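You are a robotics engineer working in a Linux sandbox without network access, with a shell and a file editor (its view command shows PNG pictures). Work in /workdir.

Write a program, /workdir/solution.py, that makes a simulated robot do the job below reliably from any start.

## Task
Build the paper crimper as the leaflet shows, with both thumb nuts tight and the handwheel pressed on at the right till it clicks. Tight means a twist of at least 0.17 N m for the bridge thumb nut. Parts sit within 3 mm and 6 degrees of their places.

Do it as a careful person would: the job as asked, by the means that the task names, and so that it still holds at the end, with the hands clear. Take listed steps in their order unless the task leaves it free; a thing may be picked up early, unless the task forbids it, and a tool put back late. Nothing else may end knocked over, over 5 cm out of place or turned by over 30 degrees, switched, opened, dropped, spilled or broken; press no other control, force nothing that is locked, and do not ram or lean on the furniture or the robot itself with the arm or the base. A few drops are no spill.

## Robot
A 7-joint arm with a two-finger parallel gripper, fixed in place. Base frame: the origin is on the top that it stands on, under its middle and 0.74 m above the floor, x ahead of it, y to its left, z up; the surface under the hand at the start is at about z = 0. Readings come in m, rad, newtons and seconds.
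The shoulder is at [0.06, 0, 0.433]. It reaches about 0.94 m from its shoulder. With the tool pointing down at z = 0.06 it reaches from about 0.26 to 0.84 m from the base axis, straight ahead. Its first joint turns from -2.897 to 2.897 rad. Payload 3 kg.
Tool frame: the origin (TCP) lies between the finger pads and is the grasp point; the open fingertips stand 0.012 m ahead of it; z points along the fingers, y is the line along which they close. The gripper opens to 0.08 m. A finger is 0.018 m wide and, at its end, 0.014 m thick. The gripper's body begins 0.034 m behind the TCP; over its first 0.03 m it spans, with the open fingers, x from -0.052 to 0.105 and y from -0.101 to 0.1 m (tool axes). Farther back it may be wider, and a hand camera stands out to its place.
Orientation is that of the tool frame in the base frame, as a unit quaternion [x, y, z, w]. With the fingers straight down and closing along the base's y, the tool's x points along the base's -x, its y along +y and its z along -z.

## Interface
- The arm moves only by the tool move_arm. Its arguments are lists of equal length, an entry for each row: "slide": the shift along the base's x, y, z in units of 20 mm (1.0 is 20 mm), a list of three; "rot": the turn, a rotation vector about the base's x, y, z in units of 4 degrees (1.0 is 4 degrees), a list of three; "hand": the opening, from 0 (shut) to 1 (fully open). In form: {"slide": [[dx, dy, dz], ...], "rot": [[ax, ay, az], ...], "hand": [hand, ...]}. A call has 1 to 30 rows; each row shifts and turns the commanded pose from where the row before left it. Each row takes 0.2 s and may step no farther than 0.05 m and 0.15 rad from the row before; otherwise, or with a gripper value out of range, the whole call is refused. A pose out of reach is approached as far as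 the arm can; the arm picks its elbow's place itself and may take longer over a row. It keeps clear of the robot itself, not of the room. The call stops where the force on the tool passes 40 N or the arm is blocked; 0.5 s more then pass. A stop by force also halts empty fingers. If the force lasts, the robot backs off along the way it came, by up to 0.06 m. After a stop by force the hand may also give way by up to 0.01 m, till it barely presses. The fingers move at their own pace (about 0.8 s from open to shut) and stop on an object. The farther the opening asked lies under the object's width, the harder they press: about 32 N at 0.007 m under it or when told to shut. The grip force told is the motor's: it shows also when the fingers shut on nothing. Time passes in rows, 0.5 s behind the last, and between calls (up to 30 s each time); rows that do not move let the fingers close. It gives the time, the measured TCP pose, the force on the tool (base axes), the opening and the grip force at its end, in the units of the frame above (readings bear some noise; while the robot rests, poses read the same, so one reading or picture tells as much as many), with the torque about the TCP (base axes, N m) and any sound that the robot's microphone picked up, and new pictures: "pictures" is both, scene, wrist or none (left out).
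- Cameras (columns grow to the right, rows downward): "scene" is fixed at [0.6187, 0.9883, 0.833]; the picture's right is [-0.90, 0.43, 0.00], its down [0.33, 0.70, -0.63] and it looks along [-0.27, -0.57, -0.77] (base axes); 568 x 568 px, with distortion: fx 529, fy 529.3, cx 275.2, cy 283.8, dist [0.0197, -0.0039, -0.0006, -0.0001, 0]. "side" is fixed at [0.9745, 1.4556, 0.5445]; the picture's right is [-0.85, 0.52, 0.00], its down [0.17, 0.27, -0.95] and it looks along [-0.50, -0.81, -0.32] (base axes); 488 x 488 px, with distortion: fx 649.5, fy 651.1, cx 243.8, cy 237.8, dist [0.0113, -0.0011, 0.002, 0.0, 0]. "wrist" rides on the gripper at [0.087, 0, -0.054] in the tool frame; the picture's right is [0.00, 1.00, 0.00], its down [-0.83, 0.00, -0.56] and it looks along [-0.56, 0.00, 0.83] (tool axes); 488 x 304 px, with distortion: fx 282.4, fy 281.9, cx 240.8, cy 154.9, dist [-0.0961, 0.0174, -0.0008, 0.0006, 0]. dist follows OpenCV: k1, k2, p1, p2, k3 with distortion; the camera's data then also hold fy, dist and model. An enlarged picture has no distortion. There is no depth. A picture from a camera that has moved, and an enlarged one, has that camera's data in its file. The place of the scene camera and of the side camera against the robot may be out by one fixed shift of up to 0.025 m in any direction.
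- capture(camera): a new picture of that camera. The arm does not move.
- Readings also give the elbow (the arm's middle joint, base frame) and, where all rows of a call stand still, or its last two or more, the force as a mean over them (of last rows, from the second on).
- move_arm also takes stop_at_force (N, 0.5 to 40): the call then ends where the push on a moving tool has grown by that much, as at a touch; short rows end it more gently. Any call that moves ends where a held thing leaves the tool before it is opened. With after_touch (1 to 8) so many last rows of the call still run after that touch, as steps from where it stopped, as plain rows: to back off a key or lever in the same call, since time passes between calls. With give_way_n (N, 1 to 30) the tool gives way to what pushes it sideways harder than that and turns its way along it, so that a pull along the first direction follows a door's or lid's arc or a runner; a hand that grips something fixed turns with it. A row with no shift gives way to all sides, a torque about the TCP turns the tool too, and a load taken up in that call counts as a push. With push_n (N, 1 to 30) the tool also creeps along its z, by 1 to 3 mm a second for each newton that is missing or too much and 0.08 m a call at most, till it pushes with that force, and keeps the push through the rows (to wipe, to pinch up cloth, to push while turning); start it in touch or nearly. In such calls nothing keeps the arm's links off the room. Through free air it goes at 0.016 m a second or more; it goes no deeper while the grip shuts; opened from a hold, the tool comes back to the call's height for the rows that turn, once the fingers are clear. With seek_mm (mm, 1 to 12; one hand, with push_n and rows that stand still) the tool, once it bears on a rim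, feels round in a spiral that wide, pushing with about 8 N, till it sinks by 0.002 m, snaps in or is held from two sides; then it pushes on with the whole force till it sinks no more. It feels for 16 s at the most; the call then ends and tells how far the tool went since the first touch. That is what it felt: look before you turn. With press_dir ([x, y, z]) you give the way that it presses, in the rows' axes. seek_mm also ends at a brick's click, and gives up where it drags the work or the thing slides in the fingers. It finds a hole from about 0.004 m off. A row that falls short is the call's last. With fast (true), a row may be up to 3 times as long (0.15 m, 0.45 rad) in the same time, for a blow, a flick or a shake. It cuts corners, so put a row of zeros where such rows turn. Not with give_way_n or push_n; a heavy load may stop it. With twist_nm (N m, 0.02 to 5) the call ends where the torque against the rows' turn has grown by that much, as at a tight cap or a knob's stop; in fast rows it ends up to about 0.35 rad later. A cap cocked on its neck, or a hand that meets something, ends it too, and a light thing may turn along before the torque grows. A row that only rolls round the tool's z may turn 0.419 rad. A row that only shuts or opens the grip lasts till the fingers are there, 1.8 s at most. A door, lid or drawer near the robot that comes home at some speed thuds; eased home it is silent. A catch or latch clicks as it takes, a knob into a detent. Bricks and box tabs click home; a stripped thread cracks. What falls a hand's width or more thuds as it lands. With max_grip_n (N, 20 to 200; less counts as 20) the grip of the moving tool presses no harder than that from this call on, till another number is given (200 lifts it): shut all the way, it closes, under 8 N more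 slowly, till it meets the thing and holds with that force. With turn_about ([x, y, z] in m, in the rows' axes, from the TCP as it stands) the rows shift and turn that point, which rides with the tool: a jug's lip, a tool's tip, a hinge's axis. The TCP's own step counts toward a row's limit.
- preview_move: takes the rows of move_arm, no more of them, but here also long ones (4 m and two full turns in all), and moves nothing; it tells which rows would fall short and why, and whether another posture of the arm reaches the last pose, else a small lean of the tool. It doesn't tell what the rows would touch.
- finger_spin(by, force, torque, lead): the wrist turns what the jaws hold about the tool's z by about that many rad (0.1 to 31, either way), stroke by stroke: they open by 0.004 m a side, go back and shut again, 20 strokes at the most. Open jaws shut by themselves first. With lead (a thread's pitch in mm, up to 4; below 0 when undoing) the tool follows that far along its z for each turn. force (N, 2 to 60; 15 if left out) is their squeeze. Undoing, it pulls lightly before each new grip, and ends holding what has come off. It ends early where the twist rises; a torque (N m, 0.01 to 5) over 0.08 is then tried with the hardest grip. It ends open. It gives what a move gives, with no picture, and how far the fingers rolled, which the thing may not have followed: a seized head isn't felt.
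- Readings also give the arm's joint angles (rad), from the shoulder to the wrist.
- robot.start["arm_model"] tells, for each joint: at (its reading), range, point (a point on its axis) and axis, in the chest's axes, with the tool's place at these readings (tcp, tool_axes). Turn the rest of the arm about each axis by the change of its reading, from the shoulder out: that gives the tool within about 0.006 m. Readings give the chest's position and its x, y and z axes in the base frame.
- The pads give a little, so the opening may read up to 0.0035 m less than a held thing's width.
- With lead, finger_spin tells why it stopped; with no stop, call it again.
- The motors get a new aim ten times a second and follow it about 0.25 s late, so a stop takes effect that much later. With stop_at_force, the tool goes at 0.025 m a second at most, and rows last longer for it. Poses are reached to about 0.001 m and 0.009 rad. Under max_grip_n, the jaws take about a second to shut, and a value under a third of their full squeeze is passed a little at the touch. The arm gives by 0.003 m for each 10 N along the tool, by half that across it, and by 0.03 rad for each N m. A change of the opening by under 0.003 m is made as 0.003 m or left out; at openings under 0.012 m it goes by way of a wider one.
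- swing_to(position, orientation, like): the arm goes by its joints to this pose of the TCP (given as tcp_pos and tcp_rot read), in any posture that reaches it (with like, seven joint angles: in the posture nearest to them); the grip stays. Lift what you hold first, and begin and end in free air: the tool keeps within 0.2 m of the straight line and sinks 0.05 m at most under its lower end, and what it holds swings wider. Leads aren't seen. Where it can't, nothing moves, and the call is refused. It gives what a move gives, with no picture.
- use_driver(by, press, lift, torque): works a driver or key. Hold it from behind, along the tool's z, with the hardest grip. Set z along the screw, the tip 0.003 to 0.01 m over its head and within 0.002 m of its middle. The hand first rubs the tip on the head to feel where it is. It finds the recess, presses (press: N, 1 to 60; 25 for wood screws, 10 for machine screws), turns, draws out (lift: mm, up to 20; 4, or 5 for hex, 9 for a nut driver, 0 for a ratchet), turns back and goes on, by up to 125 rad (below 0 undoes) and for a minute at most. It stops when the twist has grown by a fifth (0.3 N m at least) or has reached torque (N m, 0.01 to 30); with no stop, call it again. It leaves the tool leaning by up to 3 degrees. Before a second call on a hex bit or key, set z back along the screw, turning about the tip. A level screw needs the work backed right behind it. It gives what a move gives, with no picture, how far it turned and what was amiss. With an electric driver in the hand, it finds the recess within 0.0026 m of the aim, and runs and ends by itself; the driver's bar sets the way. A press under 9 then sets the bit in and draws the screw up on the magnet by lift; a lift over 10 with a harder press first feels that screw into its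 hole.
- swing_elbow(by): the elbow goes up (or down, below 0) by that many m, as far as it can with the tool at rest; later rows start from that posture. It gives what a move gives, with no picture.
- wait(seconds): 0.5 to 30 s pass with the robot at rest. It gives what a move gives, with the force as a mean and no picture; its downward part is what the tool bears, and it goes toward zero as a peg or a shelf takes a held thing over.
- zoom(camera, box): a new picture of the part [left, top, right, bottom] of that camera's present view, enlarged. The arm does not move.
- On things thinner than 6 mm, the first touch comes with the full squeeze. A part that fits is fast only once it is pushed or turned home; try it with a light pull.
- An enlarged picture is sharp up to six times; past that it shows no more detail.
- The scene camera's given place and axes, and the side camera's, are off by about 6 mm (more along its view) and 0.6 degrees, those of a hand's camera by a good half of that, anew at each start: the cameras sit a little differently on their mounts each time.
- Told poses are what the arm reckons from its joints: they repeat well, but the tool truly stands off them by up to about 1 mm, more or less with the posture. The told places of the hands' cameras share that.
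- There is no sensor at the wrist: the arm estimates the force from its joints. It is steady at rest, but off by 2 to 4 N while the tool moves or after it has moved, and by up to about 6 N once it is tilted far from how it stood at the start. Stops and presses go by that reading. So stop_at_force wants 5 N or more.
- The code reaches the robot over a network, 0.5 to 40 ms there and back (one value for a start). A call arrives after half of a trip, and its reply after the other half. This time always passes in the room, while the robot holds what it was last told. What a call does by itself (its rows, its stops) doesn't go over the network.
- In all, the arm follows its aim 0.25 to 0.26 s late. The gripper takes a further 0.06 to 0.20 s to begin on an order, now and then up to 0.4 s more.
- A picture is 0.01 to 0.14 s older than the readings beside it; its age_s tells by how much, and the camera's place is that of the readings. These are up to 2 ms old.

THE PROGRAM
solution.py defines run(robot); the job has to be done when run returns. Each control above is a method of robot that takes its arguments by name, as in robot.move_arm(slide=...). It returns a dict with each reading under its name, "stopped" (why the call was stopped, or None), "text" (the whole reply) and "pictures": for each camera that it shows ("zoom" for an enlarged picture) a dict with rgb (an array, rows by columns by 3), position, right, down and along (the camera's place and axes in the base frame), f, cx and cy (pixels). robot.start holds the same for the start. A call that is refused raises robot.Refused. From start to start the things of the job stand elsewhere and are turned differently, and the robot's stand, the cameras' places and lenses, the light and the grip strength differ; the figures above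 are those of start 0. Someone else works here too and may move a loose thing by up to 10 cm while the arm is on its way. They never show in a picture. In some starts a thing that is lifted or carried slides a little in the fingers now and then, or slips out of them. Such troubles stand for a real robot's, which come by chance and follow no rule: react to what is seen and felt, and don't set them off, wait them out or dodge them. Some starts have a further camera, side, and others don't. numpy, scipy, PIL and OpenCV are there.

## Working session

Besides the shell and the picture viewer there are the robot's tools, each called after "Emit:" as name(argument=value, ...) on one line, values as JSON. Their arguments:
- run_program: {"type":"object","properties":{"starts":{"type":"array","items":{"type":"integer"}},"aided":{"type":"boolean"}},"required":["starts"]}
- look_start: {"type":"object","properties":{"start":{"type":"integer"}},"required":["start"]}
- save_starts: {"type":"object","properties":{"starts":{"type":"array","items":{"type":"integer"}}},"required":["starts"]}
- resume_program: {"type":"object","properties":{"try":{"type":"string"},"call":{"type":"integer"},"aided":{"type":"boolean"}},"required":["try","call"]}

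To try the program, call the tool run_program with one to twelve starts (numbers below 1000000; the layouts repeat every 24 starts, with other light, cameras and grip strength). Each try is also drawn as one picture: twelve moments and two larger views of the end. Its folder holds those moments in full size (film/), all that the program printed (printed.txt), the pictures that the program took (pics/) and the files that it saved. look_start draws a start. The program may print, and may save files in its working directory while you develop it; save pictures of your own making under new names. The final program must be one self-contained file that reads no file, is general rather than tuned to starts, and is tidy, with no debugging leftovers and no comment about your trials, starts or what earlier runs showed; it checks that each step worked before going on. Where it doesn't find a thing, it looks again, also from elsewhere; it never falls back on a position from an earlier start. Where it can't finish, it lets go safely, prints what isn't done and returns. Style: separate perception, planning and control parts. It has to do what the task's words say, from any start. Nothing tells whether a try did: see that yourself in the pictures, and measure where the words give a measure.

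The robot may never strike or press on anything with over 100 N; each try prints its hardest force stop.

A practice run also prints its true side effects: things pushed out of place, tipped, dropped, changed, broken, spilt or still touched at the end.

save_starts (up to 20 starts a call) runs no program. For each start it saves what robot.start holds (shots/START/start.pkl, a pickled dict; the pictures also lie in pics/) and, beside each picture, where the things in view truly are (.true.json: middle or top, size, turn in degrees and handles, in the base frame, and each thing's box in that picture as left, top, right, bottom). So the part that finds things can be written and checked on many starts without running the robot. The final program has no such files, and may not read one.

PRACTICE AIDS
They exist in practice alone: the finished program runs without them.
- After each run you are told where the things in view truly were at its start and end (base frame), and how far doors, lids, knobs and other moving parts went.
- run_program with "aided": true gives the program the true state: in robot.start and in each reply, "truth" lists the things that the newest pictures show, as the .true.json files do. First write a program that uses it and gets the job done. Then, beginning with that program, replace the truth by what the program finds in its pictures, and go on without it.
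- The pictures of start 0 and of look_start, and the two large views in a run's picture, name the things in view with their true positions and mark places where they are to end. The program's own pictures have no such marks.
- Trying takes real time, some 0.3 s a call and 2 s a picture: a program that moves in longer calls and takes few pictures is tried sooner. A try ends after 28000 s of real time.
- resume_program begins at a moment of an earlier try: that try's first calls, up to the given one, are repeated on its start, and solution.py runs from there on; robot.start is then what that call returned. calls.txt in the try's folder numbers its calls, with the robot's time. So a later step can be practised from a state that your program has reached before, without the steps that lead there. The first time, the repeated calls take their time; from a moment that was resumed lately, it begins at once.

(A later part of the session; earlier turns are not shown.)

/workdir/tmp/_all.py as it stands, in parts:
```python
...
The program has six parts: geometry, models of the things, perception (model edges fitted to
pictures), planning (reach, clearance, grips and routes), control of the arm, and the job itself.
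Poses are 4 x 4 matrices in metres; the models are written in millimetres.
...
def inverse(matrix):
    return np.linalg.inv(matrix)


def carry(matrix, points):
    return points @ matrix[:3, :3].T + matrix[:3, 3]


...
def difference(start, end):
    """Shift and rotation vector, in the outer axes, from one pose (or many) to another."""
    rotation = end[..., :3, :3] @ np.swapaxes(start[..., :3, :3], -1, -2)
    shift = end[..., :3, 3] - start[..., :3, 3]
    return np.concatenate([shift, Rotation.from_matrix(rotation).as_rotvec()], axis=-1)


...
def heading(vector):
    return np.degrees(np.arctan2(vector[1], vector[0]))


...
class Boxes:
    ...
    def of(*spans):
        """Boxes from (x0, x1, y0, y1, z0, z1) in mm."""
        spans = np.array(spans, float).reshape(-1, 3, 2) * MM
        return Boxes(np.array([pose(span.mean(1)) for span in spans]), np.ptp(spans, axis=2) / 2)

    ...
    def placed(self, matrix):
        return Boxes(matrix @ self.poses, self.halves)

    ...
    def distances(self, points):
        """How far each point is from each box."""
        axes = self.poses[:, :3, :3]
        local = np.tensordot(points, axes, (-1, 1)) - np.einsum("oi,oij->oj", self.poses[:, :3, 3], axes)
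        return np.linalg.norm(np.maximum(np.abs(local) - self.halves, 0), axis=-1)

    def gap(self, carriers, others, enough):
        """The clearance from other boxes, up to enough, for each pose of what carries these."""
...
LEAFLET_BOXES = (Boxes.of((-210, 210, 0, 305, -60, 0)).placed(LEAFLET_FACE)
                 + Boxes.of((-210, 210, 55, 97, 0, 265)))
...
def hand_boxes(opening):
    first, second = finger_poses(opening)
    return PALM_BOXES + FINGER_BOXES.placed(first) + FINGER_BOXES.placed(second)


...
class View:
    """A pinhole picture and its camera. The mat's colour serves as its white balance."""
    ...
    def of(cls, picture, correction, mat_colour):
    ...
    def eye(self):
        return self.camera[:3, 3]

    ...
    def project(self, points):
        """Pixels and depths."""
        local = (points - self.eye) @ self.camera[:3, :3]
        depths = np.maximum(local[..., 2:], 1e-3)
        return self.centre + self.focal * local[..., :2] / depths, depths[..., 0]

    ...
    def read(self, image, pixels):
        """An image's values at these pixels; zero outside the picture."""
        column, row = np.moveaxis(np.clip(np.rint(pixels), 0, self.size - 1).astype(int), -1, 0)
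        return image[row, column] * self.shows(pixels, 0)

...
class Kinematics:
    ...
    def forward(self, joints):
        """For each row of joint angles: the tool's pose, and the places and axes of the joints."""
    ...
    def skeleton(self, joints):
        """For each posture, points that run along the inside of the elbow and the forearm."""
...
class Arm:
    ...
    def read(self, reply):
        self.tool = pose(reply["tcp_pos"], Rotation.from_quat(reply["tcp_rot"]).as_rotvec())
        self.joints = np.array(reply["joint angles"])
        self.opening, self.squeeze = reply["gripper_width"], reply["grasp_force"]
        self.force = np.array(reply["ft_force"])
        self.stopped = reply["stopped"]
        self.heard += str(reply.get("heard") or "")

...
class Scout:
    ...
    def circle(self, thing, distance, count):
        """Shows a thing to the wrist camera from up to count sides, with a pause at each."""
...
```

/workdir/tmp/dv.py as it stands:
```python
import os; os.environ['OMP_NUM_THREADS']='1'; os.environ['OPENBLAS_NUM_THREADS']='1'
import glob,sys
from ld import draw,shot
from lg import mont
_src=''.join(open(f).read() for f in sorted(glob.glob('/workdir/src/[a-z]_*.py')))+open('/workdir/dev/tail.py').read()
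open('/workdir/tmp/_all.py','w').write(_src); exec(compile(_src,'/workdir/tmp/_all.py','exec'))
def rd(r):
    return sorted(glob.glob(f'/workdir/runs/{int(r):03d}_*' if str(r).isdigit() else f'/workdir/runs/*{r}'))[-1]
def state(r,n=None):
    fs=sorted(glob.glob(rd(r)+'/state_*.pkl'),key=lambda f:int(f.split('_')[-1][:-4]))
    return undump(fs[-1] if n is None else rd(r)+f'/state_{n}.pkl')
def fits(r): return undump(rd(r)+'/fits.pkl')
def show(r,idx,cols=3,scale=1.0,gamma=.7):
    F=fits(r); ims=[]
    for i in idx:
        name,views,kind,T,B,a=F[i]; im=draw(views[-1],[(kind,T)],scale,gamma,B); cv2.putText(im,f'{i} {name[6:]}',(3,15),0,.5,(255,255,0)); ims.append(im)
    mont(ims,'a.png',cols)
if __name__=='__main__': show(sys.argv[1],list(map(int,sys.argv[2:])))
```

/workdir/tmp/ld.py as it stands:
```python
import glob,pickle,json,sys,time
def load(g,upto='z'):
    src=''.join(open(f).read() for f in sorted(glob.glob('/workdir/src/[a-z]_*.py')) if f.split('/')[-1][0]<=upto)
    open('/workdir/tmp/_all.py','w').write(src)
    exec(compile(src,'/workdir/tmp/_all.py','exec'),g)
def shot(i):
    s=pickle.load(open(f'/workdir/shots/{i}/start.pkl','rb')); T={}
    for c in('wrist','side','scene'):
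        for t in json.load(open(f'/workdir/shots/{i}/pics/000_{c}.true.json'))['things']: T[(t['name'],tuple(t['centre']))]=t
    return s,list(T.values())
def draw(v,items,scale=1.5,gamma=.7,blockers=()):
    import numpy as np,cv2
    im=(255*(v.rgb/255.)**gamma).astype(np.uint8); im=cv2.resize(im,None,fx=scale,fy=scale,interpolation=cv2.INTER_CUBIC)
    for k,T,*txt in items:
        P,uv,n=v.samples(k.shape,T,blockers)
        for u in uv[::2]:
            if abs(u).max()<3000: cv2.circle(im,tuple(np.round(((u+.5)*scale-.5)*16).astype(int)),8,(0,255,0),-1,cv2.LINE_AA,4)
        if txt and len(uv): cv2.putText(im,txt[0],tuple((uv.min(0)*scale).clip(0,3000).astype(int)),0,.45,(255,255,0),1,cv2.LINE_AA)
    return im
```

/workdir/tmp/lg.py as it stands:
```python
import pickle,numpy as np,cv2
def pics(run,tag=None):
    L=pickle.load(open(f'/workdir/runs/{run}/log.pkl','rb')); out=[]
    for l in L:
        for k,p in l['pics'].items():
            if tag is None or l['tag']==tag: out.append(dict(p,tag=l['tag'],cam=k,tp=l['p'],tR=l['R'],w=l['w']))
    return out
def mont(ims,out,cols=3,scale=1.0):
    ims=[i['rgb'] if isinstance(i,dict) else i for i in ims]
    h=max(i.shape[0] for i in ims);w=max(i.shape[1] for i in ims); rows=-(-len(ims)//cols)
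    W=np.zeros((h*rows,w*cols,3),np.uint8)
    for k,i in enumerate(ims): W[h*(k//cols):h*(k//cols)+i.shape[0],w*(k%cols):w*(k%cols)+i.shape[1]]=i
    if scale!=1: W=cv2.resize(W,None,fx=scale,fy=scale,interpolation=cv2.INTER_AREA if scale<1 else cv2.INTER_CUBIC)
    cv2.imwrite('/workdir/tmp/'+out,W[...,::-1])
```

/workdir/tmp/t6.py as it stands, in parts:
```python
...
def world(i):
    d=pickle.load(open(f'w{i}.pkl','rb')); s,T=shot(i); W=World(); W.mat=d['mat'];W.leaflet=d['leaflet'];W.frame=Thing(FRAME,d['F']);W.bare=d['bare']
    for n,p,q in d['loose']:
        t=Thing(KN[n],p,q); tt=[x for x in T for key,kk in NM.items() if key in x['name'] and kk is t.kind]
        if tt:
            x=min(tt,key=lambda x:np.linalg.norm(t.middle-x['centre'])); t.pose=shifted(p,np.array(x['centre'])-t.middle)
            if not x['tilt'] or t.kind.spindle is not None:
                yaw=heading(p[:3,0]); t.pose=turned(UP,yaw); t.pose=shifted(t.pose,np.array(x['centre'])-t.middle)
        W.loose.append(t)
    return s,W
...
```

```bash
cd /workdir; cat > dt <<'E'
#!/bin/bash
# dt RUN START [width]
cut -c1-${3:-170} $(ls -d /workdir/runs/$(printf %03d $1)_start${2:-*} | tail -1)/dev.txt | grep -v "^     "
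E
./dt 24 1 | head -12; echo; ./dt 24 2 | grep -v "frame frame\|seated\|enter"
```

```text
#0 t0 prepare 
  #5 [0] frame frame q0.29 (s0.22 c0.88 v1.00) d1.0 -1.8 -0.0 -0.6 0.9 -0.7
Setback: the frame isn't where it was.
#5 t23 prepare 
  #11 [1] frame frame q0.39 (s0.31 c0.95 v1.00) d2.7 0.6 -1.0 4.1 -3.3 0.9
Setback: the frame isn't where it was.
#11 t42 prepare 
  #17 [2] frame frame q0.39 (s0.31 c0.95 v1.00) d2.7 0.6 -0.8 4.2 -3.1 0.6
Setback: the frame isn't where it was.
#17 t65 prepare 
  #23 [3] frame frame q0.41 (s0.33 c0.95 v1.00) d2.6 0.5 -1.5 4.1 -3.3 1.1
Setback: the frame isn't where it was.

#0 t0 prepare 
#21 t37 do ===== 0 silver drive roller
  #23 [5] loose roller q0.80 (s0.68 c1.00 v1.00) d-2.6 5.1 2.6 -5.9 -0.9 -0.3 at [ 721.9 -149.5   23.7]
  #23 [6] loose roller q0.80 (s0.68 c1.00 v1.00) d-0.0 -0.2 1.0 -0.0 0.2 0.1 at [ 721.9 -149.5   23.7]
  #26 [7] loose roller q0.73 (s0.58 c0.96 v1.00) d0.1 -0.1 0.2 0.0 0.1 -0.2 at [ 722.  -149.6   24. ]
#26 t74 take silver drive roller p0 r-0 w28 [-10.   6.] c0.6
  #37 [9] held roller q0.30 (s0.25 c0.88 v0.96) d3.2 0.1 11.6 0.0 21.0 0.3
#37 t88 put_down 
  #38 [10] held roller q0.33 (s0.29 c0.88 v0.96) d3.2 0.1 11.7 0.0 20.8 0.0
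  #42 [11] held roller q0.29 (s0.19 c0.81 v0.71) d0.0 0.6 0.1 0.0 -0.4 -0.0
Setback: the silver drive roller can't be made out in the jaws.
#45 t102 do ===== 0 silver drive roller
  #47 [12] loose roller q0.86 (s0.78 c1.00 v1.00) d2.7 1.8 -0.0 0.1 0.1 -1.3 at [ 633.5 -176.2   19.7]
  #47 [13] loose roller q0.86 (s0.77 c1.00 v1.00) d-0.0 -0.1 -0.3 -3.9 1.6 0.1 at [ 633.5 -176.2   19.7]
  #50 [14] loose roller q0.61 (s0.46 c0.95 v1.00) d0.1 0.1 0.1 0.1 0.0 0.0 at [ 633.5 -176.1   19.9]
Setback: the silver drive roller isn't where it was.
#50 t111 do ===== 0 silver drive roller
  #52 [15] loose roller q0.83 (s0.73 c1.00 v1.00) d-1.6 -0.8 -0.0 -0.0 0.0 -0.4 at [ 631.9 -177.    19.7]
  #55 [16] loose roller q0.72 (s0.56 c0.97 v1.00) d-0.1 -0.3 -0.2 0.1 0.2 -0.0 at [ 631.8 -177.4   19.5]
#55 t116 take silver drive roller p-0 r0 w28 [-10.   6.] c0.6
  #66 [18] held roller q0.81 (s0.71 c0.99 v0.66) d-0.0 0.9 -3.5 -0.1 -1.7 0.9
  #68 [19] held roller q0.64 (s0.56 c0.77 v0.54) d0.1 0.6 0.2 0.0 -0.0 -0.2
  #72 move_arm {'push_n': 10, 'seek_mm': 4, 'press_dir': [0.0011459801479270079, -0.0009275038318642454, -0.9999989132324805]} z0.0593 f[0.3, 1.0, 6.8] w0.0274  None the 
#75 t161 do ===== 1 white bearing block
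  #78 [22] loose block q0.93 (s0.89 c0.97 v1.00) d-3.0 -4.4 0.1 -1.1 -1.1 -1.4 at [ 285.4 -302.    20. ]
  #78 [23] loose block q0.93 (s0.89 c0.97 v1.00) d-0.2 0.9 -1.4 0.1 0.1 0.0 at [ 285.4 -302.    20. ]
  #81 [24] loose block q0.77 (s0.73 c0.83 v1.00) d0.3 -1.7 2.6 -0.1 0.1 0.1 at [ 285.7 -303.7   22.7]
  #84 [25] loose block q0.74 (s0.65 c0.90 v1.00) d2.1 2.8 -0.1 -0.0 0.4 -0.4 at [ 287.8 -300.9   22.6]
  #87 [26] loose block q0.66 (s0.60 c0.83 v1.00) d-2.4 -1.1 -2.5 0.1 -0.5 0.2 at [ 285.4 -302.1   20.1]
Setback: the white bearing block isn't where it was.
#87 t174 do ===== 1 white bearing block
  #89 [27] loose block q0.89 (s0.83 c0.99 v1.00) d1.3 -1.5 -2.6 0.1 -0.4 0.6 at [ 289.1 -302.5   20. ]
  #92 [28] loose block q0.90 (s0.85 c0.92 v1.00) d-0.0 0.2 0.3 0.1 0.0 -0.2 at [ 289.1 -302.3   20.3]
#92 t180 take white bearing block p0 r-0 w16 [-15.  14.] c3.7
  #103 [30] held block q0.60 (s0.44 c0.94 v0.67) d-0.0 1.1 0.0 0.3 0.1 0.3
  #105 [31] held block q0.93 (s0.90 c0.92 v0.67) d0.2 0.3 0.4 0.1 -0.4 0.3
#112 t210 do ===== 2 white bearing block
  #116 [34] loose block q0.93 (s0.89 c0.99 v1.00) d-0.6 3.2 -0.0 0.6 -1.4 -1.0 at [ 655.6 -297.9   20. ]
  #116 [35] loose block q0.93 (s0.89 c0.99 v1.00) d0.0 0.4 -1.5 0.1 0.5 0.1 at [ 655.6 -297.9   20. ]
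  #119 [36] loose block q0.68 (s0.58 c0.90 v1.00) d2.8 1.3 -0.1 -0.1 0.1 0.1 at [ 658.4 -296.6   20. ]
  #122 [37] loose block q0.68 (s0.58 c0.88 v1.00) d0.0 0.1 0.1 0.1 -0.0 -0.1 at [ 658.5 -296.5   20.1]
#122 t221 take white bearing block p-0 r-0 w16 [15. 14.] c3.4
  #133 [39] held block q0.89 (s0.86 c0.96 v0.93) d-0.3 1.5 -0.8 0.9 0.7 -0.6
  #135 [40] held block q0.91 (s0.89 c0.88 v0.92) d0.1 -0.1 -0.1 0.0 -0.4 -0.6
  #139 move_arm {'stop_at_force': 14} z0.0958 f[0.4, 1.5, 1.3] w0.0155  row 15: the force on the tool changed by a 
  #140 move_arm {'push_n': 10, 'seek_mm': 4, 'press_dir': [-0.003826553516607527, -0.004354970443982388, -0.9999831957191162]} z0.0895 f[1.3, 0.7, 0.7] w0.0155  row 3: it
#143 t254 do ===== 3 gold top roller
  #146 [43] loose roller q0.89 (s0.84 c0.86 v1.00) d-3.8 -5.3 3.9 4.3 0.6 0.5 at [ 275.8 -165.9   23.8]
  #146 [44] loose roller q0.89 (s0.84 c0.86 v1.00) d-0.0 0.2 0.7 2.0 0.5 -0.0 at [ 275.8 -165.9   23.8]
  #149 [45] loose roller q0.64 (s0.50 c0.85 v1.00) d-0.3 0.4 0.1 0.1 -0.1 -0.1 at [ 275.4 -165.6   23.8]
Setback: the gold top roller isn't where it was.
#149 t262 do ===== 3 gold top roller
  #151 [46] loose roller q0.74 (s0.63 c0.86 v1.00) d0.6 -0.2 -0.0 -0.0 0.1 0.0 at [ 276.4 -166.1   23.8]
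  #154 [47] loose roller q0.72 (s0.61 c0.86 v1.00) d-0.4 0.7 2.7 1.3 2.5 -0.3 at [ 275.9 -165.3   26.4]
  #157 [48] loose roller q0.71 (s0.59 c0.87 v1.00) d-0.0 0.1 0.2 -0.5 -0.1 0.1 at [ 275.9 -165.3   26.6]
#157 t270 take gold top roller p13 r0 w28 [0. 3.] c0.9
  #168 [50] held roller q0.42 (s0.31 c0.78 v0.67) d0.0 0.8 0.1 0.1 -0.3 -0.2
  #170 [51] held roller q0.43 (s0.32 c0.78 v0.67) d0.1 0.3 0.3 -0.0 -0.3 0.1
  #174 move_arm {'push_n': 10, 'seek_mm': 4, 'press_dir': [-0.009145856615035981, -0.00011141321455609363, -0.9999581695720442]} z0.0889 f[2.1, 2.1, -2.2] w0.0274  row 3:
#177 t304 do ===== 4 black pressure block
  #181 [54] loose block q0.86 (s0.79 c1.00 v1.00) d2.3 1.9 0.6 -0.1 0.8 0.8 at [ 730.7 -339.3   14. ]
  #184 [55] loose block q0.67 (s0.56 c0.94 v1.00) d-2.4 2.5 0.4 0.0 -0.2 -1.5 at [ 728.4 -336.9   14.4]
  #187 [56] loose block q0.68 (s0.59 c0.95 v1.00) d0.9 0.9 -0.3 -0.1 0.1 0.2 at [ 729.3 -336.    14.1]
#187 t316 take black pressure block p-10 r-0 w16 [-0. 15.] c1.9
  #198 [58] held block q0.67 (s0.64 c0.92 v1.00) d16.5 0.2 -12.0 0.1 29.0 0.2
  #199 move_arm {'stop_at_force': 20} z0.1453 f[0.7, 0.9, -0.3] w0.0148  row 12: the force on the tool changed by a 
#200 t335 put_down 
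  #201 [59] held block q0.61 (s0.59 c0.93 v1.00) d0.1 0.2 0.1 0.1 -0.1 0.1
  #206 [60] held block q0.67 (s0.64 c0.92 v1.00) d-0.2 0.6 -0.2 0.2 0.1 0.2
  #207 move_arm {'stop_at_force': 7} z0.033 f[1.1, 0.2, 2.0] w0.0148  row 15: the force on the tool changed by a 
  #209 move_arm {} z0.0797 f[1.8, 0.4, 1.6] w0.0259  None the forearm leant on something, up to 5 N
Setback: the arm was stopped: stopped in row 12: the force on the tool changed by as much as was asked; the commanded pose now lies on the row's line, as far along as the
#209 t354 do ===== 4 black pressure block
#209 t354 survey 
  #211 swing_to {} z0.318 f[1.5, -0.3, -0.9] w0.0259  the force on the tool passed its limit at  the forearm leant on something, up to 28 N
Setback: the arm was stopped: the force on the tool passed its limit at 104 N (the readings are from after the stop); the commanded pose is now the measured one.
#211 t359 do ===== 4 black pressure block
#211 t359 survey 
  #212 move_arm {} z0.3236 f[2.8, 1.4, -0.2] w0.0259  row 2: the arm was blocked; the commanded  the forearm leant on something, up to 29 N
Setback: the arm was stopped: stopped in row 2: the arm was blocked; the commanded pose is now the measured one.
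#212 t360 do ===== 4 black pressure block
#212 t360 survey 
  #214 swing_to {} z0.3528 f[1.2, 1.7, -1.1] w0.0259  the arm was blocked (forearm on something  the forearm leant on something, up to 27 N
Setback: the arm was stopped: the arm was blocked (forearm on something outside); the commanded pose is now the measured one.
#214 t361 do ===== 4 black pressure block
#214 t361 survey 
  #215 swing_to {} z0.3521 f[1.6, 0.6, -0.5] w0.0259  the arm was blocked (forearm on something  the forearm leant on something, up to 34 N
Setback: the arm was stopped: the arm was blocked (forearm on something outside); the commanded pose is now the measured one.
#215 t362 do ===== 4 black pressure block
#215 t362 survey 
  #216 swing_to {} z0.3518 f[1.3, 0.7, -1.1] w0.0259  the arm was blocked (forearm on something  the forearm leant on something, up to 37 N
Setback: the arm was stopped: the arm was blocked (forearm on something outside); the commanded pose is now the measured one.
#216 t363 do ===== 4 black pressure block
#216 t363 survey 
  #217 swing_to {} z0.3513 f[1.9, 2.5, 0.0] w0.0259  the arm was blocked (forearm on something  the forearm leant on something, up to 48 N
Setback: the arm was stopped: the arm was blocked (forearm on something outside); the commanded pose is now the measured one.
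#217 t364 do ===== 4 black pressure block
#217 t364 survey 
  #218 swing_to {} z0.3505 f[1.7, 1.3, -0.5] w0.0259  the arm was blocked (forearm on something  the forearm leant on something, up to 32 N
Setback: the arm was stopped: the arm was blocked (forearm on something outside); the commanded pose is now the measured one.
#218 t365 finish 
  #219 swing_to {} z0.35 f[2.0, 1.9, -0.6] w0.0259  the arm was blocked; the commanded pose is the forearm leant on something, up to 31 N
Setback: the arm was stopped: the arm was blocked; the commanded pose is now the measured one.
#219 t366 finish 
  #220 move_arm {} z0.3805 f[2.3, 0.1, -0.8] w0.0259  None the forearm leant on something, up to 9 N
  #221 swing_to {} z0.38 f[2.3, 0.8, -0.6] w0.0259  the arm was blocked (forearm on something  the forearm leant on something, up to 27 N
Setback: the arm was stopped: the arm was blocked (forearm on something outside); the commanded pose is now the measured one.
#221 t368 finish 
  #222 swing_to {} z0.3798 f[1.7, -0.1, -0.5] w0.0259  the arm was blocked; the commanded pose is the forearm leant on something, up to 26 N
Setback: the arm was stopped: the arm was blocked; the commanded pose is now the measured one.
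#222 t369 finish 
  #223 swing_to {} z0.3797 f[2.2, 0.0, 0.2] w0.0259  the arm was blocked; the commanded pose is the forearm leant on something, up to 18 N
Setback: the arm was stopped: the arm was blocked; the commanded pose is now the measured one.
#223 t370 finish 
  #224 swing_to {} z0.3792 f[1.9, 0.9, 0.9] w0.0259  the arm was blocked (forearm on something  the forearm leant on something, up to 37 N
Setback: the arm was stopped: the arm was blocked (forearm on something outside); the commanded pose is now the measured one.
#224 t371 finish 
  #225 swing_to {} z0.3784 f[1.9, 1.1, 0.1] w0.0259  the arm was blocked (forearm on something  the forearm leant on something, up to 32 N
Setback: the arm was stopped: the arm was blocked (forearm on something outside); the commanded pose is now the measured one.
#225 t372 finish 
  #226 swing_to {} z0.3785 f[2.2, 1.3, 0.4] w0.0259  the arm was blocked (forearm on something  the forearm leant on something, up to 33 N
Setback: the arm was stopped: the arm was blocked (forearm on something outside); the commanded pose is now the measured one.
#226 t373 finish 
  #227 swing_to {} z0.3782 f[1.6, 0.8, 0.4] w0.0259  the arm was blocked (forearm on something  the forearm leant on something, up to 36 N
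Setback: the arm was stopped: the arm was blocked (forearm on something outside); the commanded pose is now the measured one.
Not done: black pressure block, black pressure block, silver bridge, thumb nut, thumb nut, feed plate, handwheel.
calls 227 sim 373.6 cpu 111 wall 478
```

View /workdir/runs/024_start2/film.png

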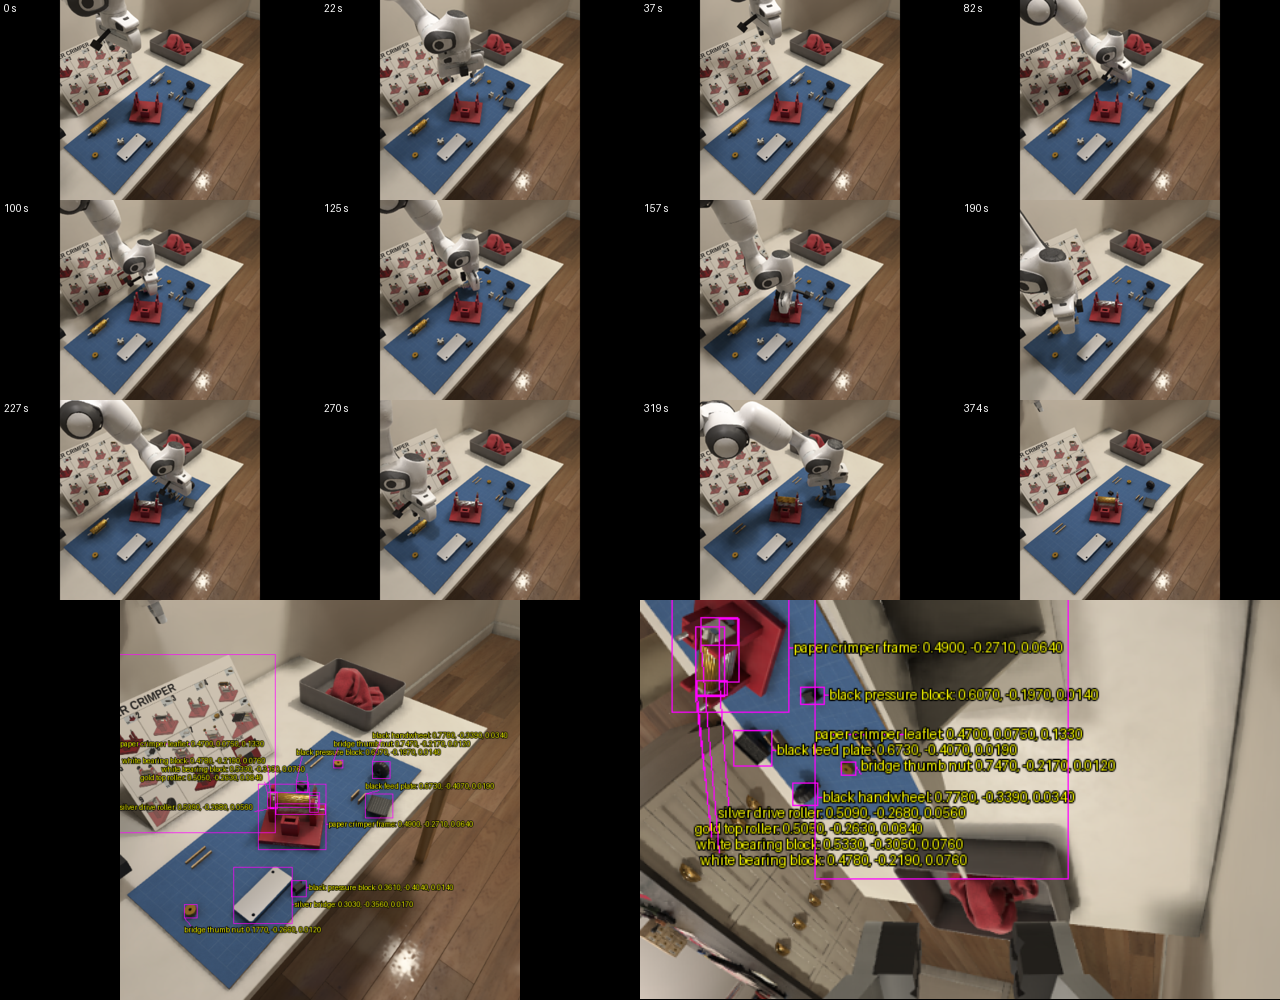

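```bash
cd /workdir/tmp; sed -i 's/^def rd(r):/def rd(r):\n    if isinstance(r,tuple): return f"\/workdir\/runs\/{r[0]:03d}_start{r[1]}"/' dv.py; python - <<'E'
from dv import *
r=(24,2); L=pickle.load(open(rd(r)+'/log.pkl','rb')); b,_,_=state(r); K=b.planner.kinematics
np.set_printoptions(precision=2,suppress=True,linewidth=200)
for n in list(range(195,215))+[227]:
    name,kw,o=L[n-1]
    if name in('zoom','capture','preview_move'): continue
    print(n,name,o['time_s'],o['tcp_pos'],o['joint angles'],o['elbow'],np.array(kw.get('like',[])),np.array(kw.get('position',[])))
print(b.world.leaflet,b.world.mat)
for i,f in enumerate(fits(r)[:5]): print(i,f[1][0].eye,f[1][0].camera[:3,2],f[1][0].focal)
print(difference(np.eye(4),b.scout.eyes.corrections['wrist'])*[1e3,1e3,1e3,57,57,57],difference(np.eye(4),b.scout.eyes.corrections['scene'])*[1e3,1e3,1e3,57,57,57])
E
cd ..; ./dt 24 2 | head -7; ls runs/024_start2/film; cd tmp; python -c "
from dv import *
F=fits((24,2))[:5]+fits((24,1))[:2]+[fits((24,2))[i] for i in (9,58)]
mont([draw(v[-1],[(k,T)],.9,.7,B) for n,v,k,T,B,a in F],'a.png',3)"
```

```text
195 swing_to 328.1 [0.5316, -0.3057, 0.189] [-0.789, 0.431, 0.192, 2.215, 0.171, 0.449, -1.323] [0.2159, -0.135, 0.6861] [-0.79  0.43  0.2   2.21  0.17  0.45 -1.32] [ 0.53 -0.31  0.19]
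196 move_arm 329.0 [0.5327, -0.3064, 0.1589] [-0.784, 0.508, 0.188, 2.197, 0.168, 0.391, -1.33] [0.2301, -0.1469, 0.6699] [] []
199 move_arm 334.3 [0.5407, -0.2982, 0.1453] [-1.452, 0.77, 0.801, 2.215, 0.611, 0.258, -1.984] [0.1502, -0.252, 0.6198] [] []
200 move_arm 335.2 [0.5422, -0.2967, 0.1567] [-1.456, 0.737, 0.815, 2.229, 0.616, 0.258, -1.969] [0.149, -0.2461, 0.629] [] []
202 move_arm 338.4 [0.5426, -0.2971, 0.307] [-1.637, 0.323, 1.002, 2.276, 0.712, 0.571, -1.827] [0.12, -0.1468, 0.719] [] []
203 swing_to 341.6 [0.5297, -0.2155, 0.1625] [-0.365, 0.435, -0.072, 2.244, 0.192, 0.581, -0.066] [0.2519, -0.0802, 0.685] [-0.37  0.43 -0.07  2.25  0.19  0.57 -0.07] [ 0.53 -0.22  0.16]
204 swing_to 344.9 [0.6059, -0.1859, 0.2973] [0.902, 0.555, -1.141, 2.218, -0.318, 0.578, 1.684] [0.24, 0.107, 0.683] [ 0.89  0.55 -1.13  2.22 -0.33  0.58  1.69] [ 0.61 -0.19  0.3 ]
205 move_arm 347.2 [0.6071, -0.1851, 0.0566] [0.607, 1.112, -0.759, 2.049, 0.0, 0.246, 1.728] [0.3471, 0.1299, 0.5189] [] []
207 move_arm 351.6 [0.606, -0.1851, 0.033] [0.597, 1.175, -0.74, 2.014, 0.016, 0.227, 1.752] [0.352, 0.131, 0.4989] [] []
208 move_arm 352.7 [0.606, -0.1851, 0.0329] [0.597, 1.175, -0.74, 2.014, 0.016, 0.227, 1.752] [0.352, 0.131, 0.4989] [] []
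209 move_arm 354.2 [0.6044, -0.1466, 0.0797] [0.726, 1.054, -0.796, 2.108, 0.014, 0.297, 1.754] [0.326, 0.1569, 0.5391] [] []
210 move_arm 356.9 [0.6057, -0.1456, 0.4103] [1.319, 0.499, -1.524, 2.169, -0.229, 0.827, 1.546] [0.178, 0.1301, 0.708] [] []
211 swing_to 358.6 [0.5719, 0.2001, 0.318] [1.426, 0.34, -0.984, 2.145, -0.18, 0.887, 1.066] [0.149, 0.1371, 0.7159] [ 1.5   0.26 -0.76  2.14 -0.14  0.9   0.85] [0.48 0.35 0.31]
212 move_arm 359.5 [0.5719, 0.2006, 0.3236] [1.435, 0.326, -0.993, 2.142, -0.188, 0.897, 1.072] [0.148, 0.133, 0.718] [] []
213 move_arm 360.3 [0.5722, 0.2, 0.354] [1.468, 0.258, -1.025, 2.117, -0.241, 0.969, 1.086] [0.143, 0.1139, 0.7281] [] []
214 swing_to 361.2 [0.5704, 0.2025, 0.3528] [1.461, 0.26, -1.012, 2.115, -0.236, 0.976, 1.072] [0.1429, 0.115, 0.7271] [ 1.68 -0.02  0.    1.96  0.    1.2   0.11] [0.   0.55 0.48]
227 swing_to 373.6 [0.5576, 0.2081, 0.3782] [1.433, 0.159, -0.955, 2.1, -0.293, 1.072, 0.962] [0.14, 0.0871, 0.7369] [ 1.68 -0.02  0.    1.96  0.    1.2   0.11] [0.   0.55 0.48]
[[ 1.    0.03  0.    0.48]
 [-0.03  1.    0.    0.08]
 [-0.   -0.    1.   -0.  ]
 [ 0.    0.    0.    1.  ]] [[ 1.   -0.02  0.    0.5 ]
 [ 0.02  1.    0.   -0.27]
 [-0.   -0.    1.   -0.  ]
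 [ 0.    0.    0.    1.  ]]
0 [ 0.56 -0.16  0.26] [-0.29 -0.49 -0.83] 391.0
1 [ 0.49 -0.27  0.29] [-0.01  0.01 -1.  ] 401.5
2 [ 0.44 -0.25  0.29] [ 0.23 -0.08 -0.97] 340.5
3 [ 0.43 -0.38  0.26] [ 0.28  0.48 -0.83] 350.0
4 [ 0.54 -0.31  0.29] [-0.19  0.16 -0.97] 385.0
[ 0.9  -1.87 -1.35  0.08 -0.68  0.87] [-10.47  -2.09   1.87   0.51   0.43   0.84]
#0 t0 prepare 
  #5 [0] frame frame q0.87 (s0.79 c0.99 v1.00) d-2.0 -4.9 1.5 0.1 0.2 -0.1
  #7 [1] frame frame q0.88 (s0.81 c0.98 v1.00) d-0.3 -3.2 -0.0 -0.0 0.3 0.1
  #9 [2] frame frame q0.85 (s0.78 c0.90 v1.00) d0.4 0.3 0.2 -0.1 0.2 -0.0
  #11 [3] frame frame q0.85 (s0.76 c0.99 v1.00) d-3.5 2.4 0.8 -0.1 0.1 0.0
  #13 [4] frame frame q0.63 (s0.48 c0.89 v1.00) d-4.0 -0.1 -0.1 -1.4 2.4 0.1
#21 t37 do ===== 0 silver drive roller
00_0s.png
01_22s.png
02_37s.png
03_82s.png
04_100s.png
05_125s.png
06_157s.png
07_190s.png
08_227s.png
09_270s.png
10_319s.png
11_374s.png
```

View /workdir/tmp/a.png

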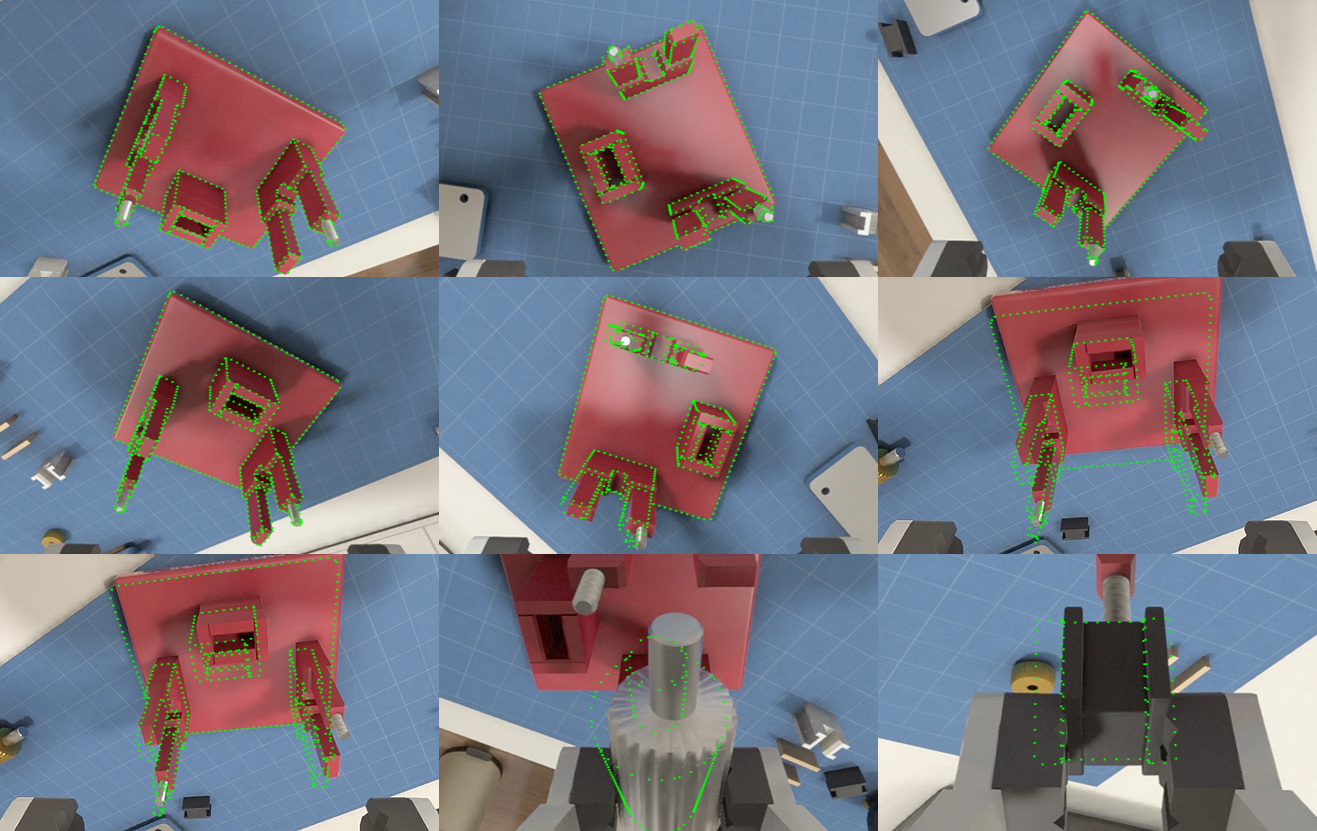

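```bash
cd /workdir/tmp; cat > room.py <<'E'
from dv import *
ims=[]
for i in map(int,sys.argv[2:]):
    s,T=shot(i); d=pickle.load(open(f'w{i}.pkl','rb')); M=d['mat']
    print(i,'robot in mat',np.round(inverse(M)[:2,3],3),round(heading(inverse(M)[:3,0])),'tcp',np.round(carry(inverse(M),np.array(s['tcp_pos'])),2),'leaf',np.round(carry(inverse(M),d['leaflet'][:3,3]),2),'scene',np.round(carry(inverse(M),np.array(s['pictures']['scene']['position'])),2),'side',np.round(carry(inverse(M),np.array(s['pictures']['side']['position'])),2))
    v=View.of(s['pictures'][sys.argv[1]],np.eye(4),None); im=(255*(v.rgb/255.)**.7).astype(np.uint8).copy()
    def line(a,b,c):
        P=carry(M,np.linspace(a,b,60)); uv,dp=v.project(P)
        for u,z in zip(uv,dp):
            if z>.1 and abs(u).max()<3000: cv2.circle(im,tuple(np.rint(u).astype(int)),1,c,-1)
    for y,c in((.5,(255,0,0)),(.6,(0,255,0))): line((-.9,y,0),(.9,y,0),c)
    for x,c in((-.665,(255,255,0)),(.9,(0,255,255))): line((x,-.3,0),(x,.7,0),c)
    cv2.putText(im,str(i),(5,20),0,.7,(255,0,255),2); ims.append(cv2.resize(im,(440,440),interpolation=cv2.INTER_AREA))
mont(ims,'a.png',4)
E
python room.py scene 0 1 2 3 4 5 6 7 8 9 10 11
```

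```text
0 robot in mat [-0.486  0.353] -92 tcp [-0.25 -0.07  0.4 ] leaf [ 0.04  0.35 -0.  ] scene [ 0.48 -0.3   0.83] side [ 0.93 -0.68  0.54]
1 robot in mat [-0.463  0.331] -2 tcp [-0.33 -0.2   0.34] leaf [-0.04  0.34  0.  ] scene [ 0.59 -0.38  0.71] side [ 0.99 -1.12  0.81]
2 robot in mat [-0.489  0.287] -2 tcp [-0.06  0.07  0.36] leaf [-0.01  0.34  0.  ] scene [-0.48 -0.44  0.77] side [ 0.8  -0.75  0.65]
3 robot in mat [-0.47   0.281] -1 tcp [0.04 0.28 0.36] leaf [-0.03  0.32  0.  ] scene [-0.46 -0.26  0.93] side [ 1.11 -0.51  0.41]
4 robot in mat [-0.483  0.324] -88 tcp [0.06 0.39 0.37] leaf [0.01 0.36 0.  ] scene [ 0.48 -0.2   0.89] side [-0.53 -0.6   0.37]
5 robot in mat [-0.451  0.273] -45 tcp [-0.18 -0.13  0.32] leaf [0.08 0.32 0.  ] scene [ 0.5  -0.41  0.8 ] side [ 0.81 -0.91  0.44]
6 robot in mat [-0.453  0.269] -45 tcp [-0.03  0.24  0.35] leaf [ 0.02  0.32 -0.  ] scene [ 0.78 -0.31  1.13] side [ 0.79 -0.32  0.49]
7 robot in mat [-0.459  0.288] -46 tcp [-0.15 -0.02  0.32] leaf [0.11 0.31 0.  ] scene [ 0.49 -0.42  0.8 ] side [ 0.81 -0.9   0.5 ]
8 robot in mat [-0.471  0.27 ] -43 tcp [-0.09  0.27  0.4 ] leaf [0.04 0.35 0.  ] scene [ 0.45 -0.37  0.83] side [ 1.11 -0.41  0.45]
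9 robot in mat [0.258 0.28 ] -90 tcp [-0.09  0.07  0.34] leaf [-0.12  0.32  0.  ] scene [ 0.57 -0.35  0.83] side [ 1.17 -0.28  0.56]
10 robot in mat [-0.415  0.316] -88 tcp [0.04 0.03 0.34] leaf [0.03 0.36 0.  ] scene [ 0.58 -0.28  0.82] side [-0.44 -0.69  0.5 ]
11 robot in mat [-0.422  0.299] 2 tcp [-0.27 -0.23  0.32] leaf [ 0.04  0.33 -0.  ] scene [ 0.66 -0.18  0.71] side [-0.54 -0.63  0.45]
```

View /workdir/tmp/a.png

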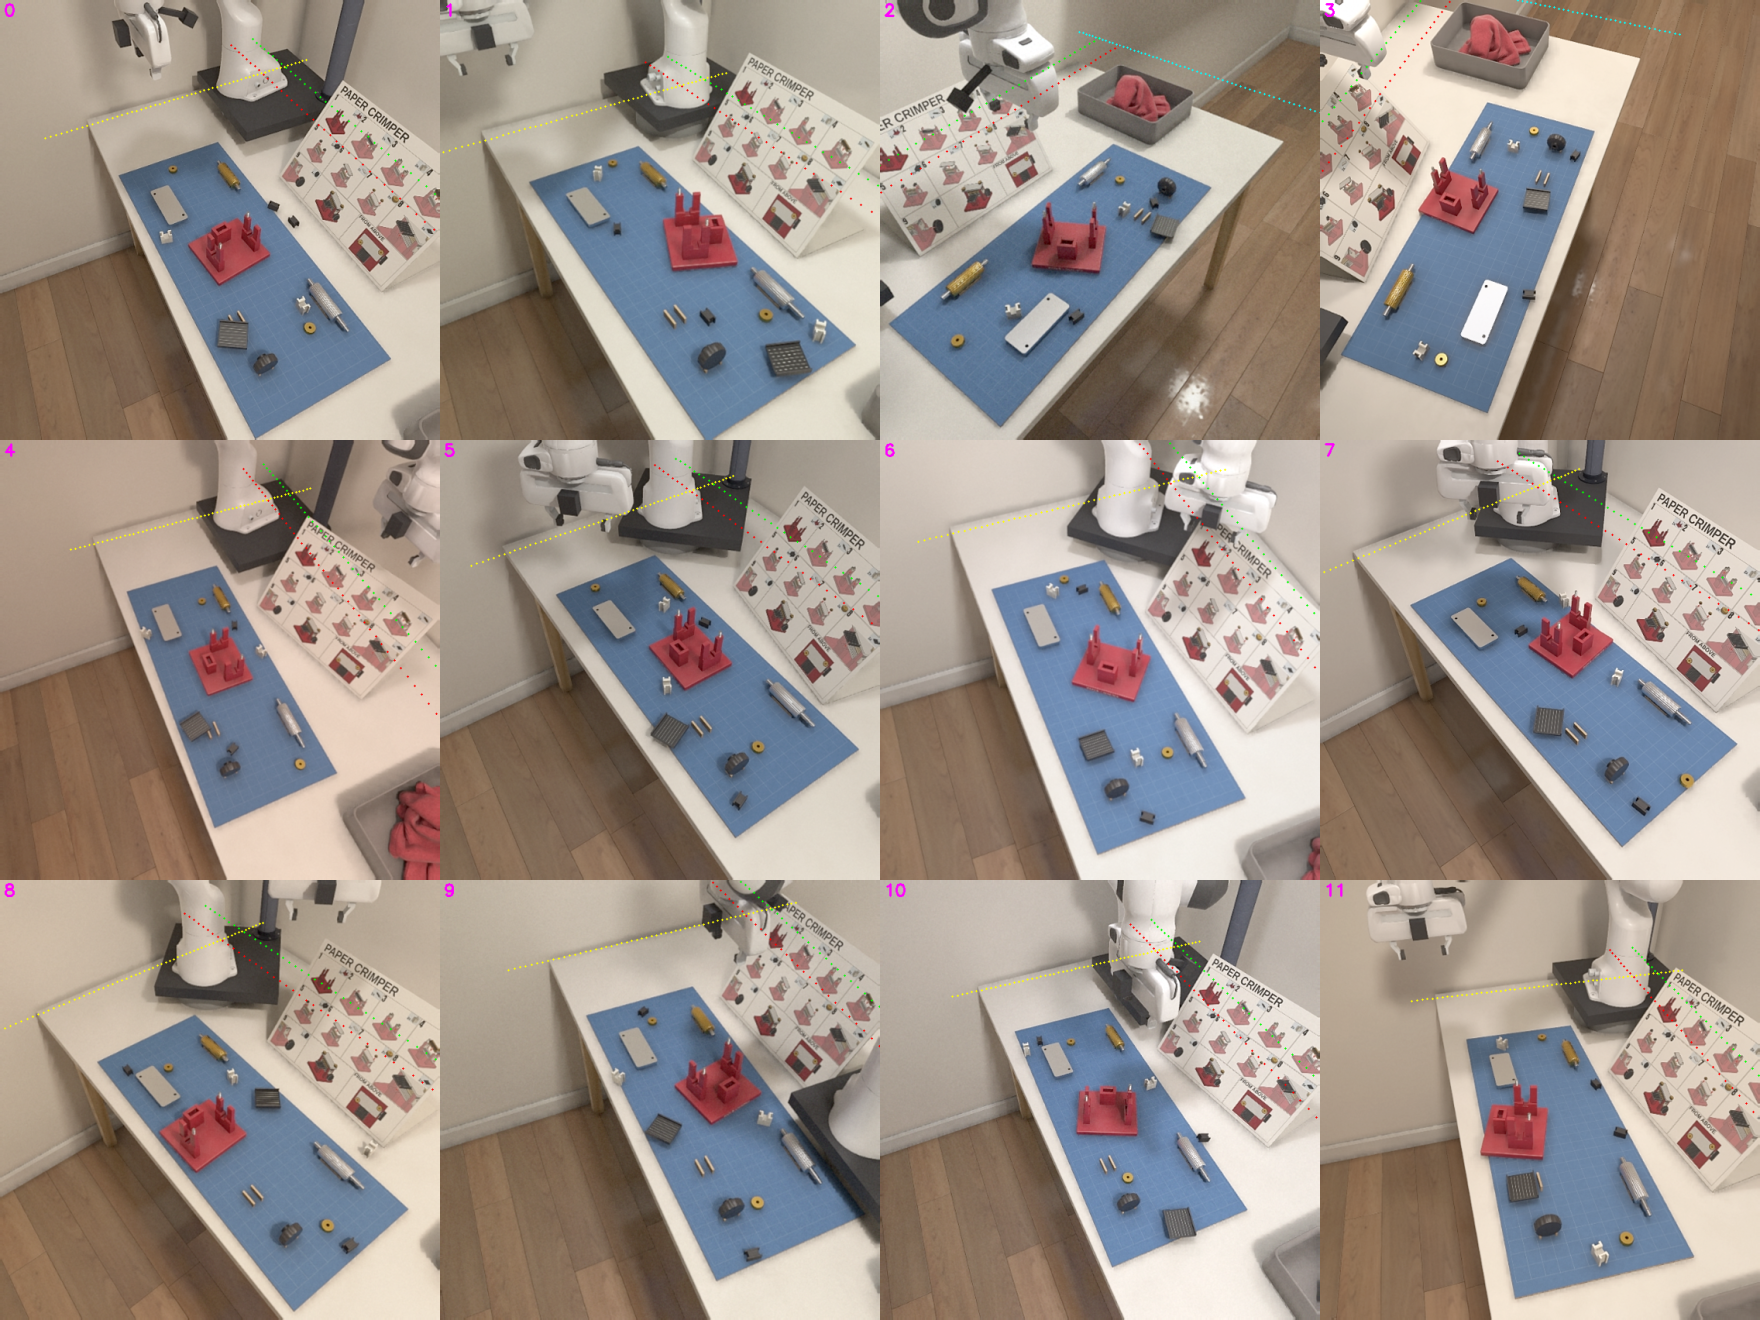

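```bash
cd /workdir; cat > tmp/ed.py <<'E'
def sub(f, a, b):
    f = '/workdir/' + f; s = open(f).read(); assert s.count(a) == 1, (f, a[:60], s.count(a)); open(f, 'w').write(s.replace(a, b))
def between(f, a, b, new):
    f = '/workdir/' + f; s = open(f).read(); i = s.index(a); j = s.index(b, i) if b else len(s); open(f, 'w').write(s[:i] + new + s[j:])
E
cd tmp; python - <<'E'
from dv import *
r=(24,2); L=pickle.load(open(rd(r)+'/log.pkl','rb')); b,_,_=state(r); K=b.planner.kinematics; W=b.world
np.set_printoptions(precision=3,suppress=True,linewidth=200)
print(K.low,K.high)
for n in (205,207,209,210,211,214,220,227):
    o=L[n-1][2]; q=np.array([o['joint angles']]); sk=K.skeleton(q)[0]; T=K.forward(q)[0]
    Mi=inverse(W.mat)
    hb=hand_boxes(.026).placed(Mi@T[0]); ymax=(hb.poses[:,1,3]+(np.abs(hb.poses[:,1,:3])*hb.halves).sum(1)).max()
    print(n,'sk y',carry(Mi,sk)[:,1],'leaf',LEAFLET_BOXES.placed(W.leaflet).distances(sk).min(1),'hand y',round(ymax,3),'hand-leaf',hand_boxes(.026).gap(T,LEAFLET_BOXES.placed(W.leaflet),.2))
E
python room.py side 2 3 8 9 >/dev/null
```

```text
[-2.792 -1.658 -2.792  0.51  -2.792 -0.506 -3.578] [2.792 1.658 2.792 2.967 2.792 3.054 2.007]
205 sk y [0.433 0.439 0.362 0.422 0.367 0.311 0.256 0.2  ] leaf [0.31  0.226 0.29  0.264 0.192 0.145 0.145 0.154] hand y 0.247 hand-leaf [0.045]
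207 sk y [0.435 0.44  0.364 0.425 0.369 0.313 0.256 0.2  ] leaf [0.292 0.205 0.27  0.241 0.168 0.126 0.132 0.142] hand y 0.248 hand-leaf [0.033]
209 sk y [0.454 0.466 0.39  0.455 0.401 0.347 0.293 0.239] leaf [0.327 0.246 0.307 0.286 0.21  0.147 0.123 0.132] hand y 0.287 hand-leaf [0.022]
210 sk y [0.421 0.446 0.36  0.424 0.381 0.338 0.295 0.252] leaf [0.48  0.431 0.483 0.505 0.455 0.411 0.372 0.34 ] hand y 0.286 hand-leaf [0.167]
211 sk y [0.38  0.454 0.368 0.451 0.464 0.478 0.491 0.505] leaf [0.508 0.463 0.479 0.516 0.446 0.383 0.321 0.262] hand y 0.648 hand-leaf [0.049]
214 sk y [0.356 0.433 0.345 0.424 0.445 0.465 0.485 0.505] leaf [0.52  0.477 0.491 0.533 0.468 0.409 0.352 0.297] hand y 0.649 hand-leaf [0.083]
220 sk y [0.332 0.411 0.322 0.397 0.424 0.451 0.478 0.505] leaf [0.529 0.49  0.5   0.547 0.484 0.43  0.377 0.327] hand y 0.651 hand-leaf [0.11]
227 sk y [0.325 0.405 0.317 0.39  0.419 0.448 0.476 0.505] leaf [0.531 0.493 0.502 0.549 0.485 0.43  0.376 0.326] hand y 0.652 hand-leaf [0.109]
```

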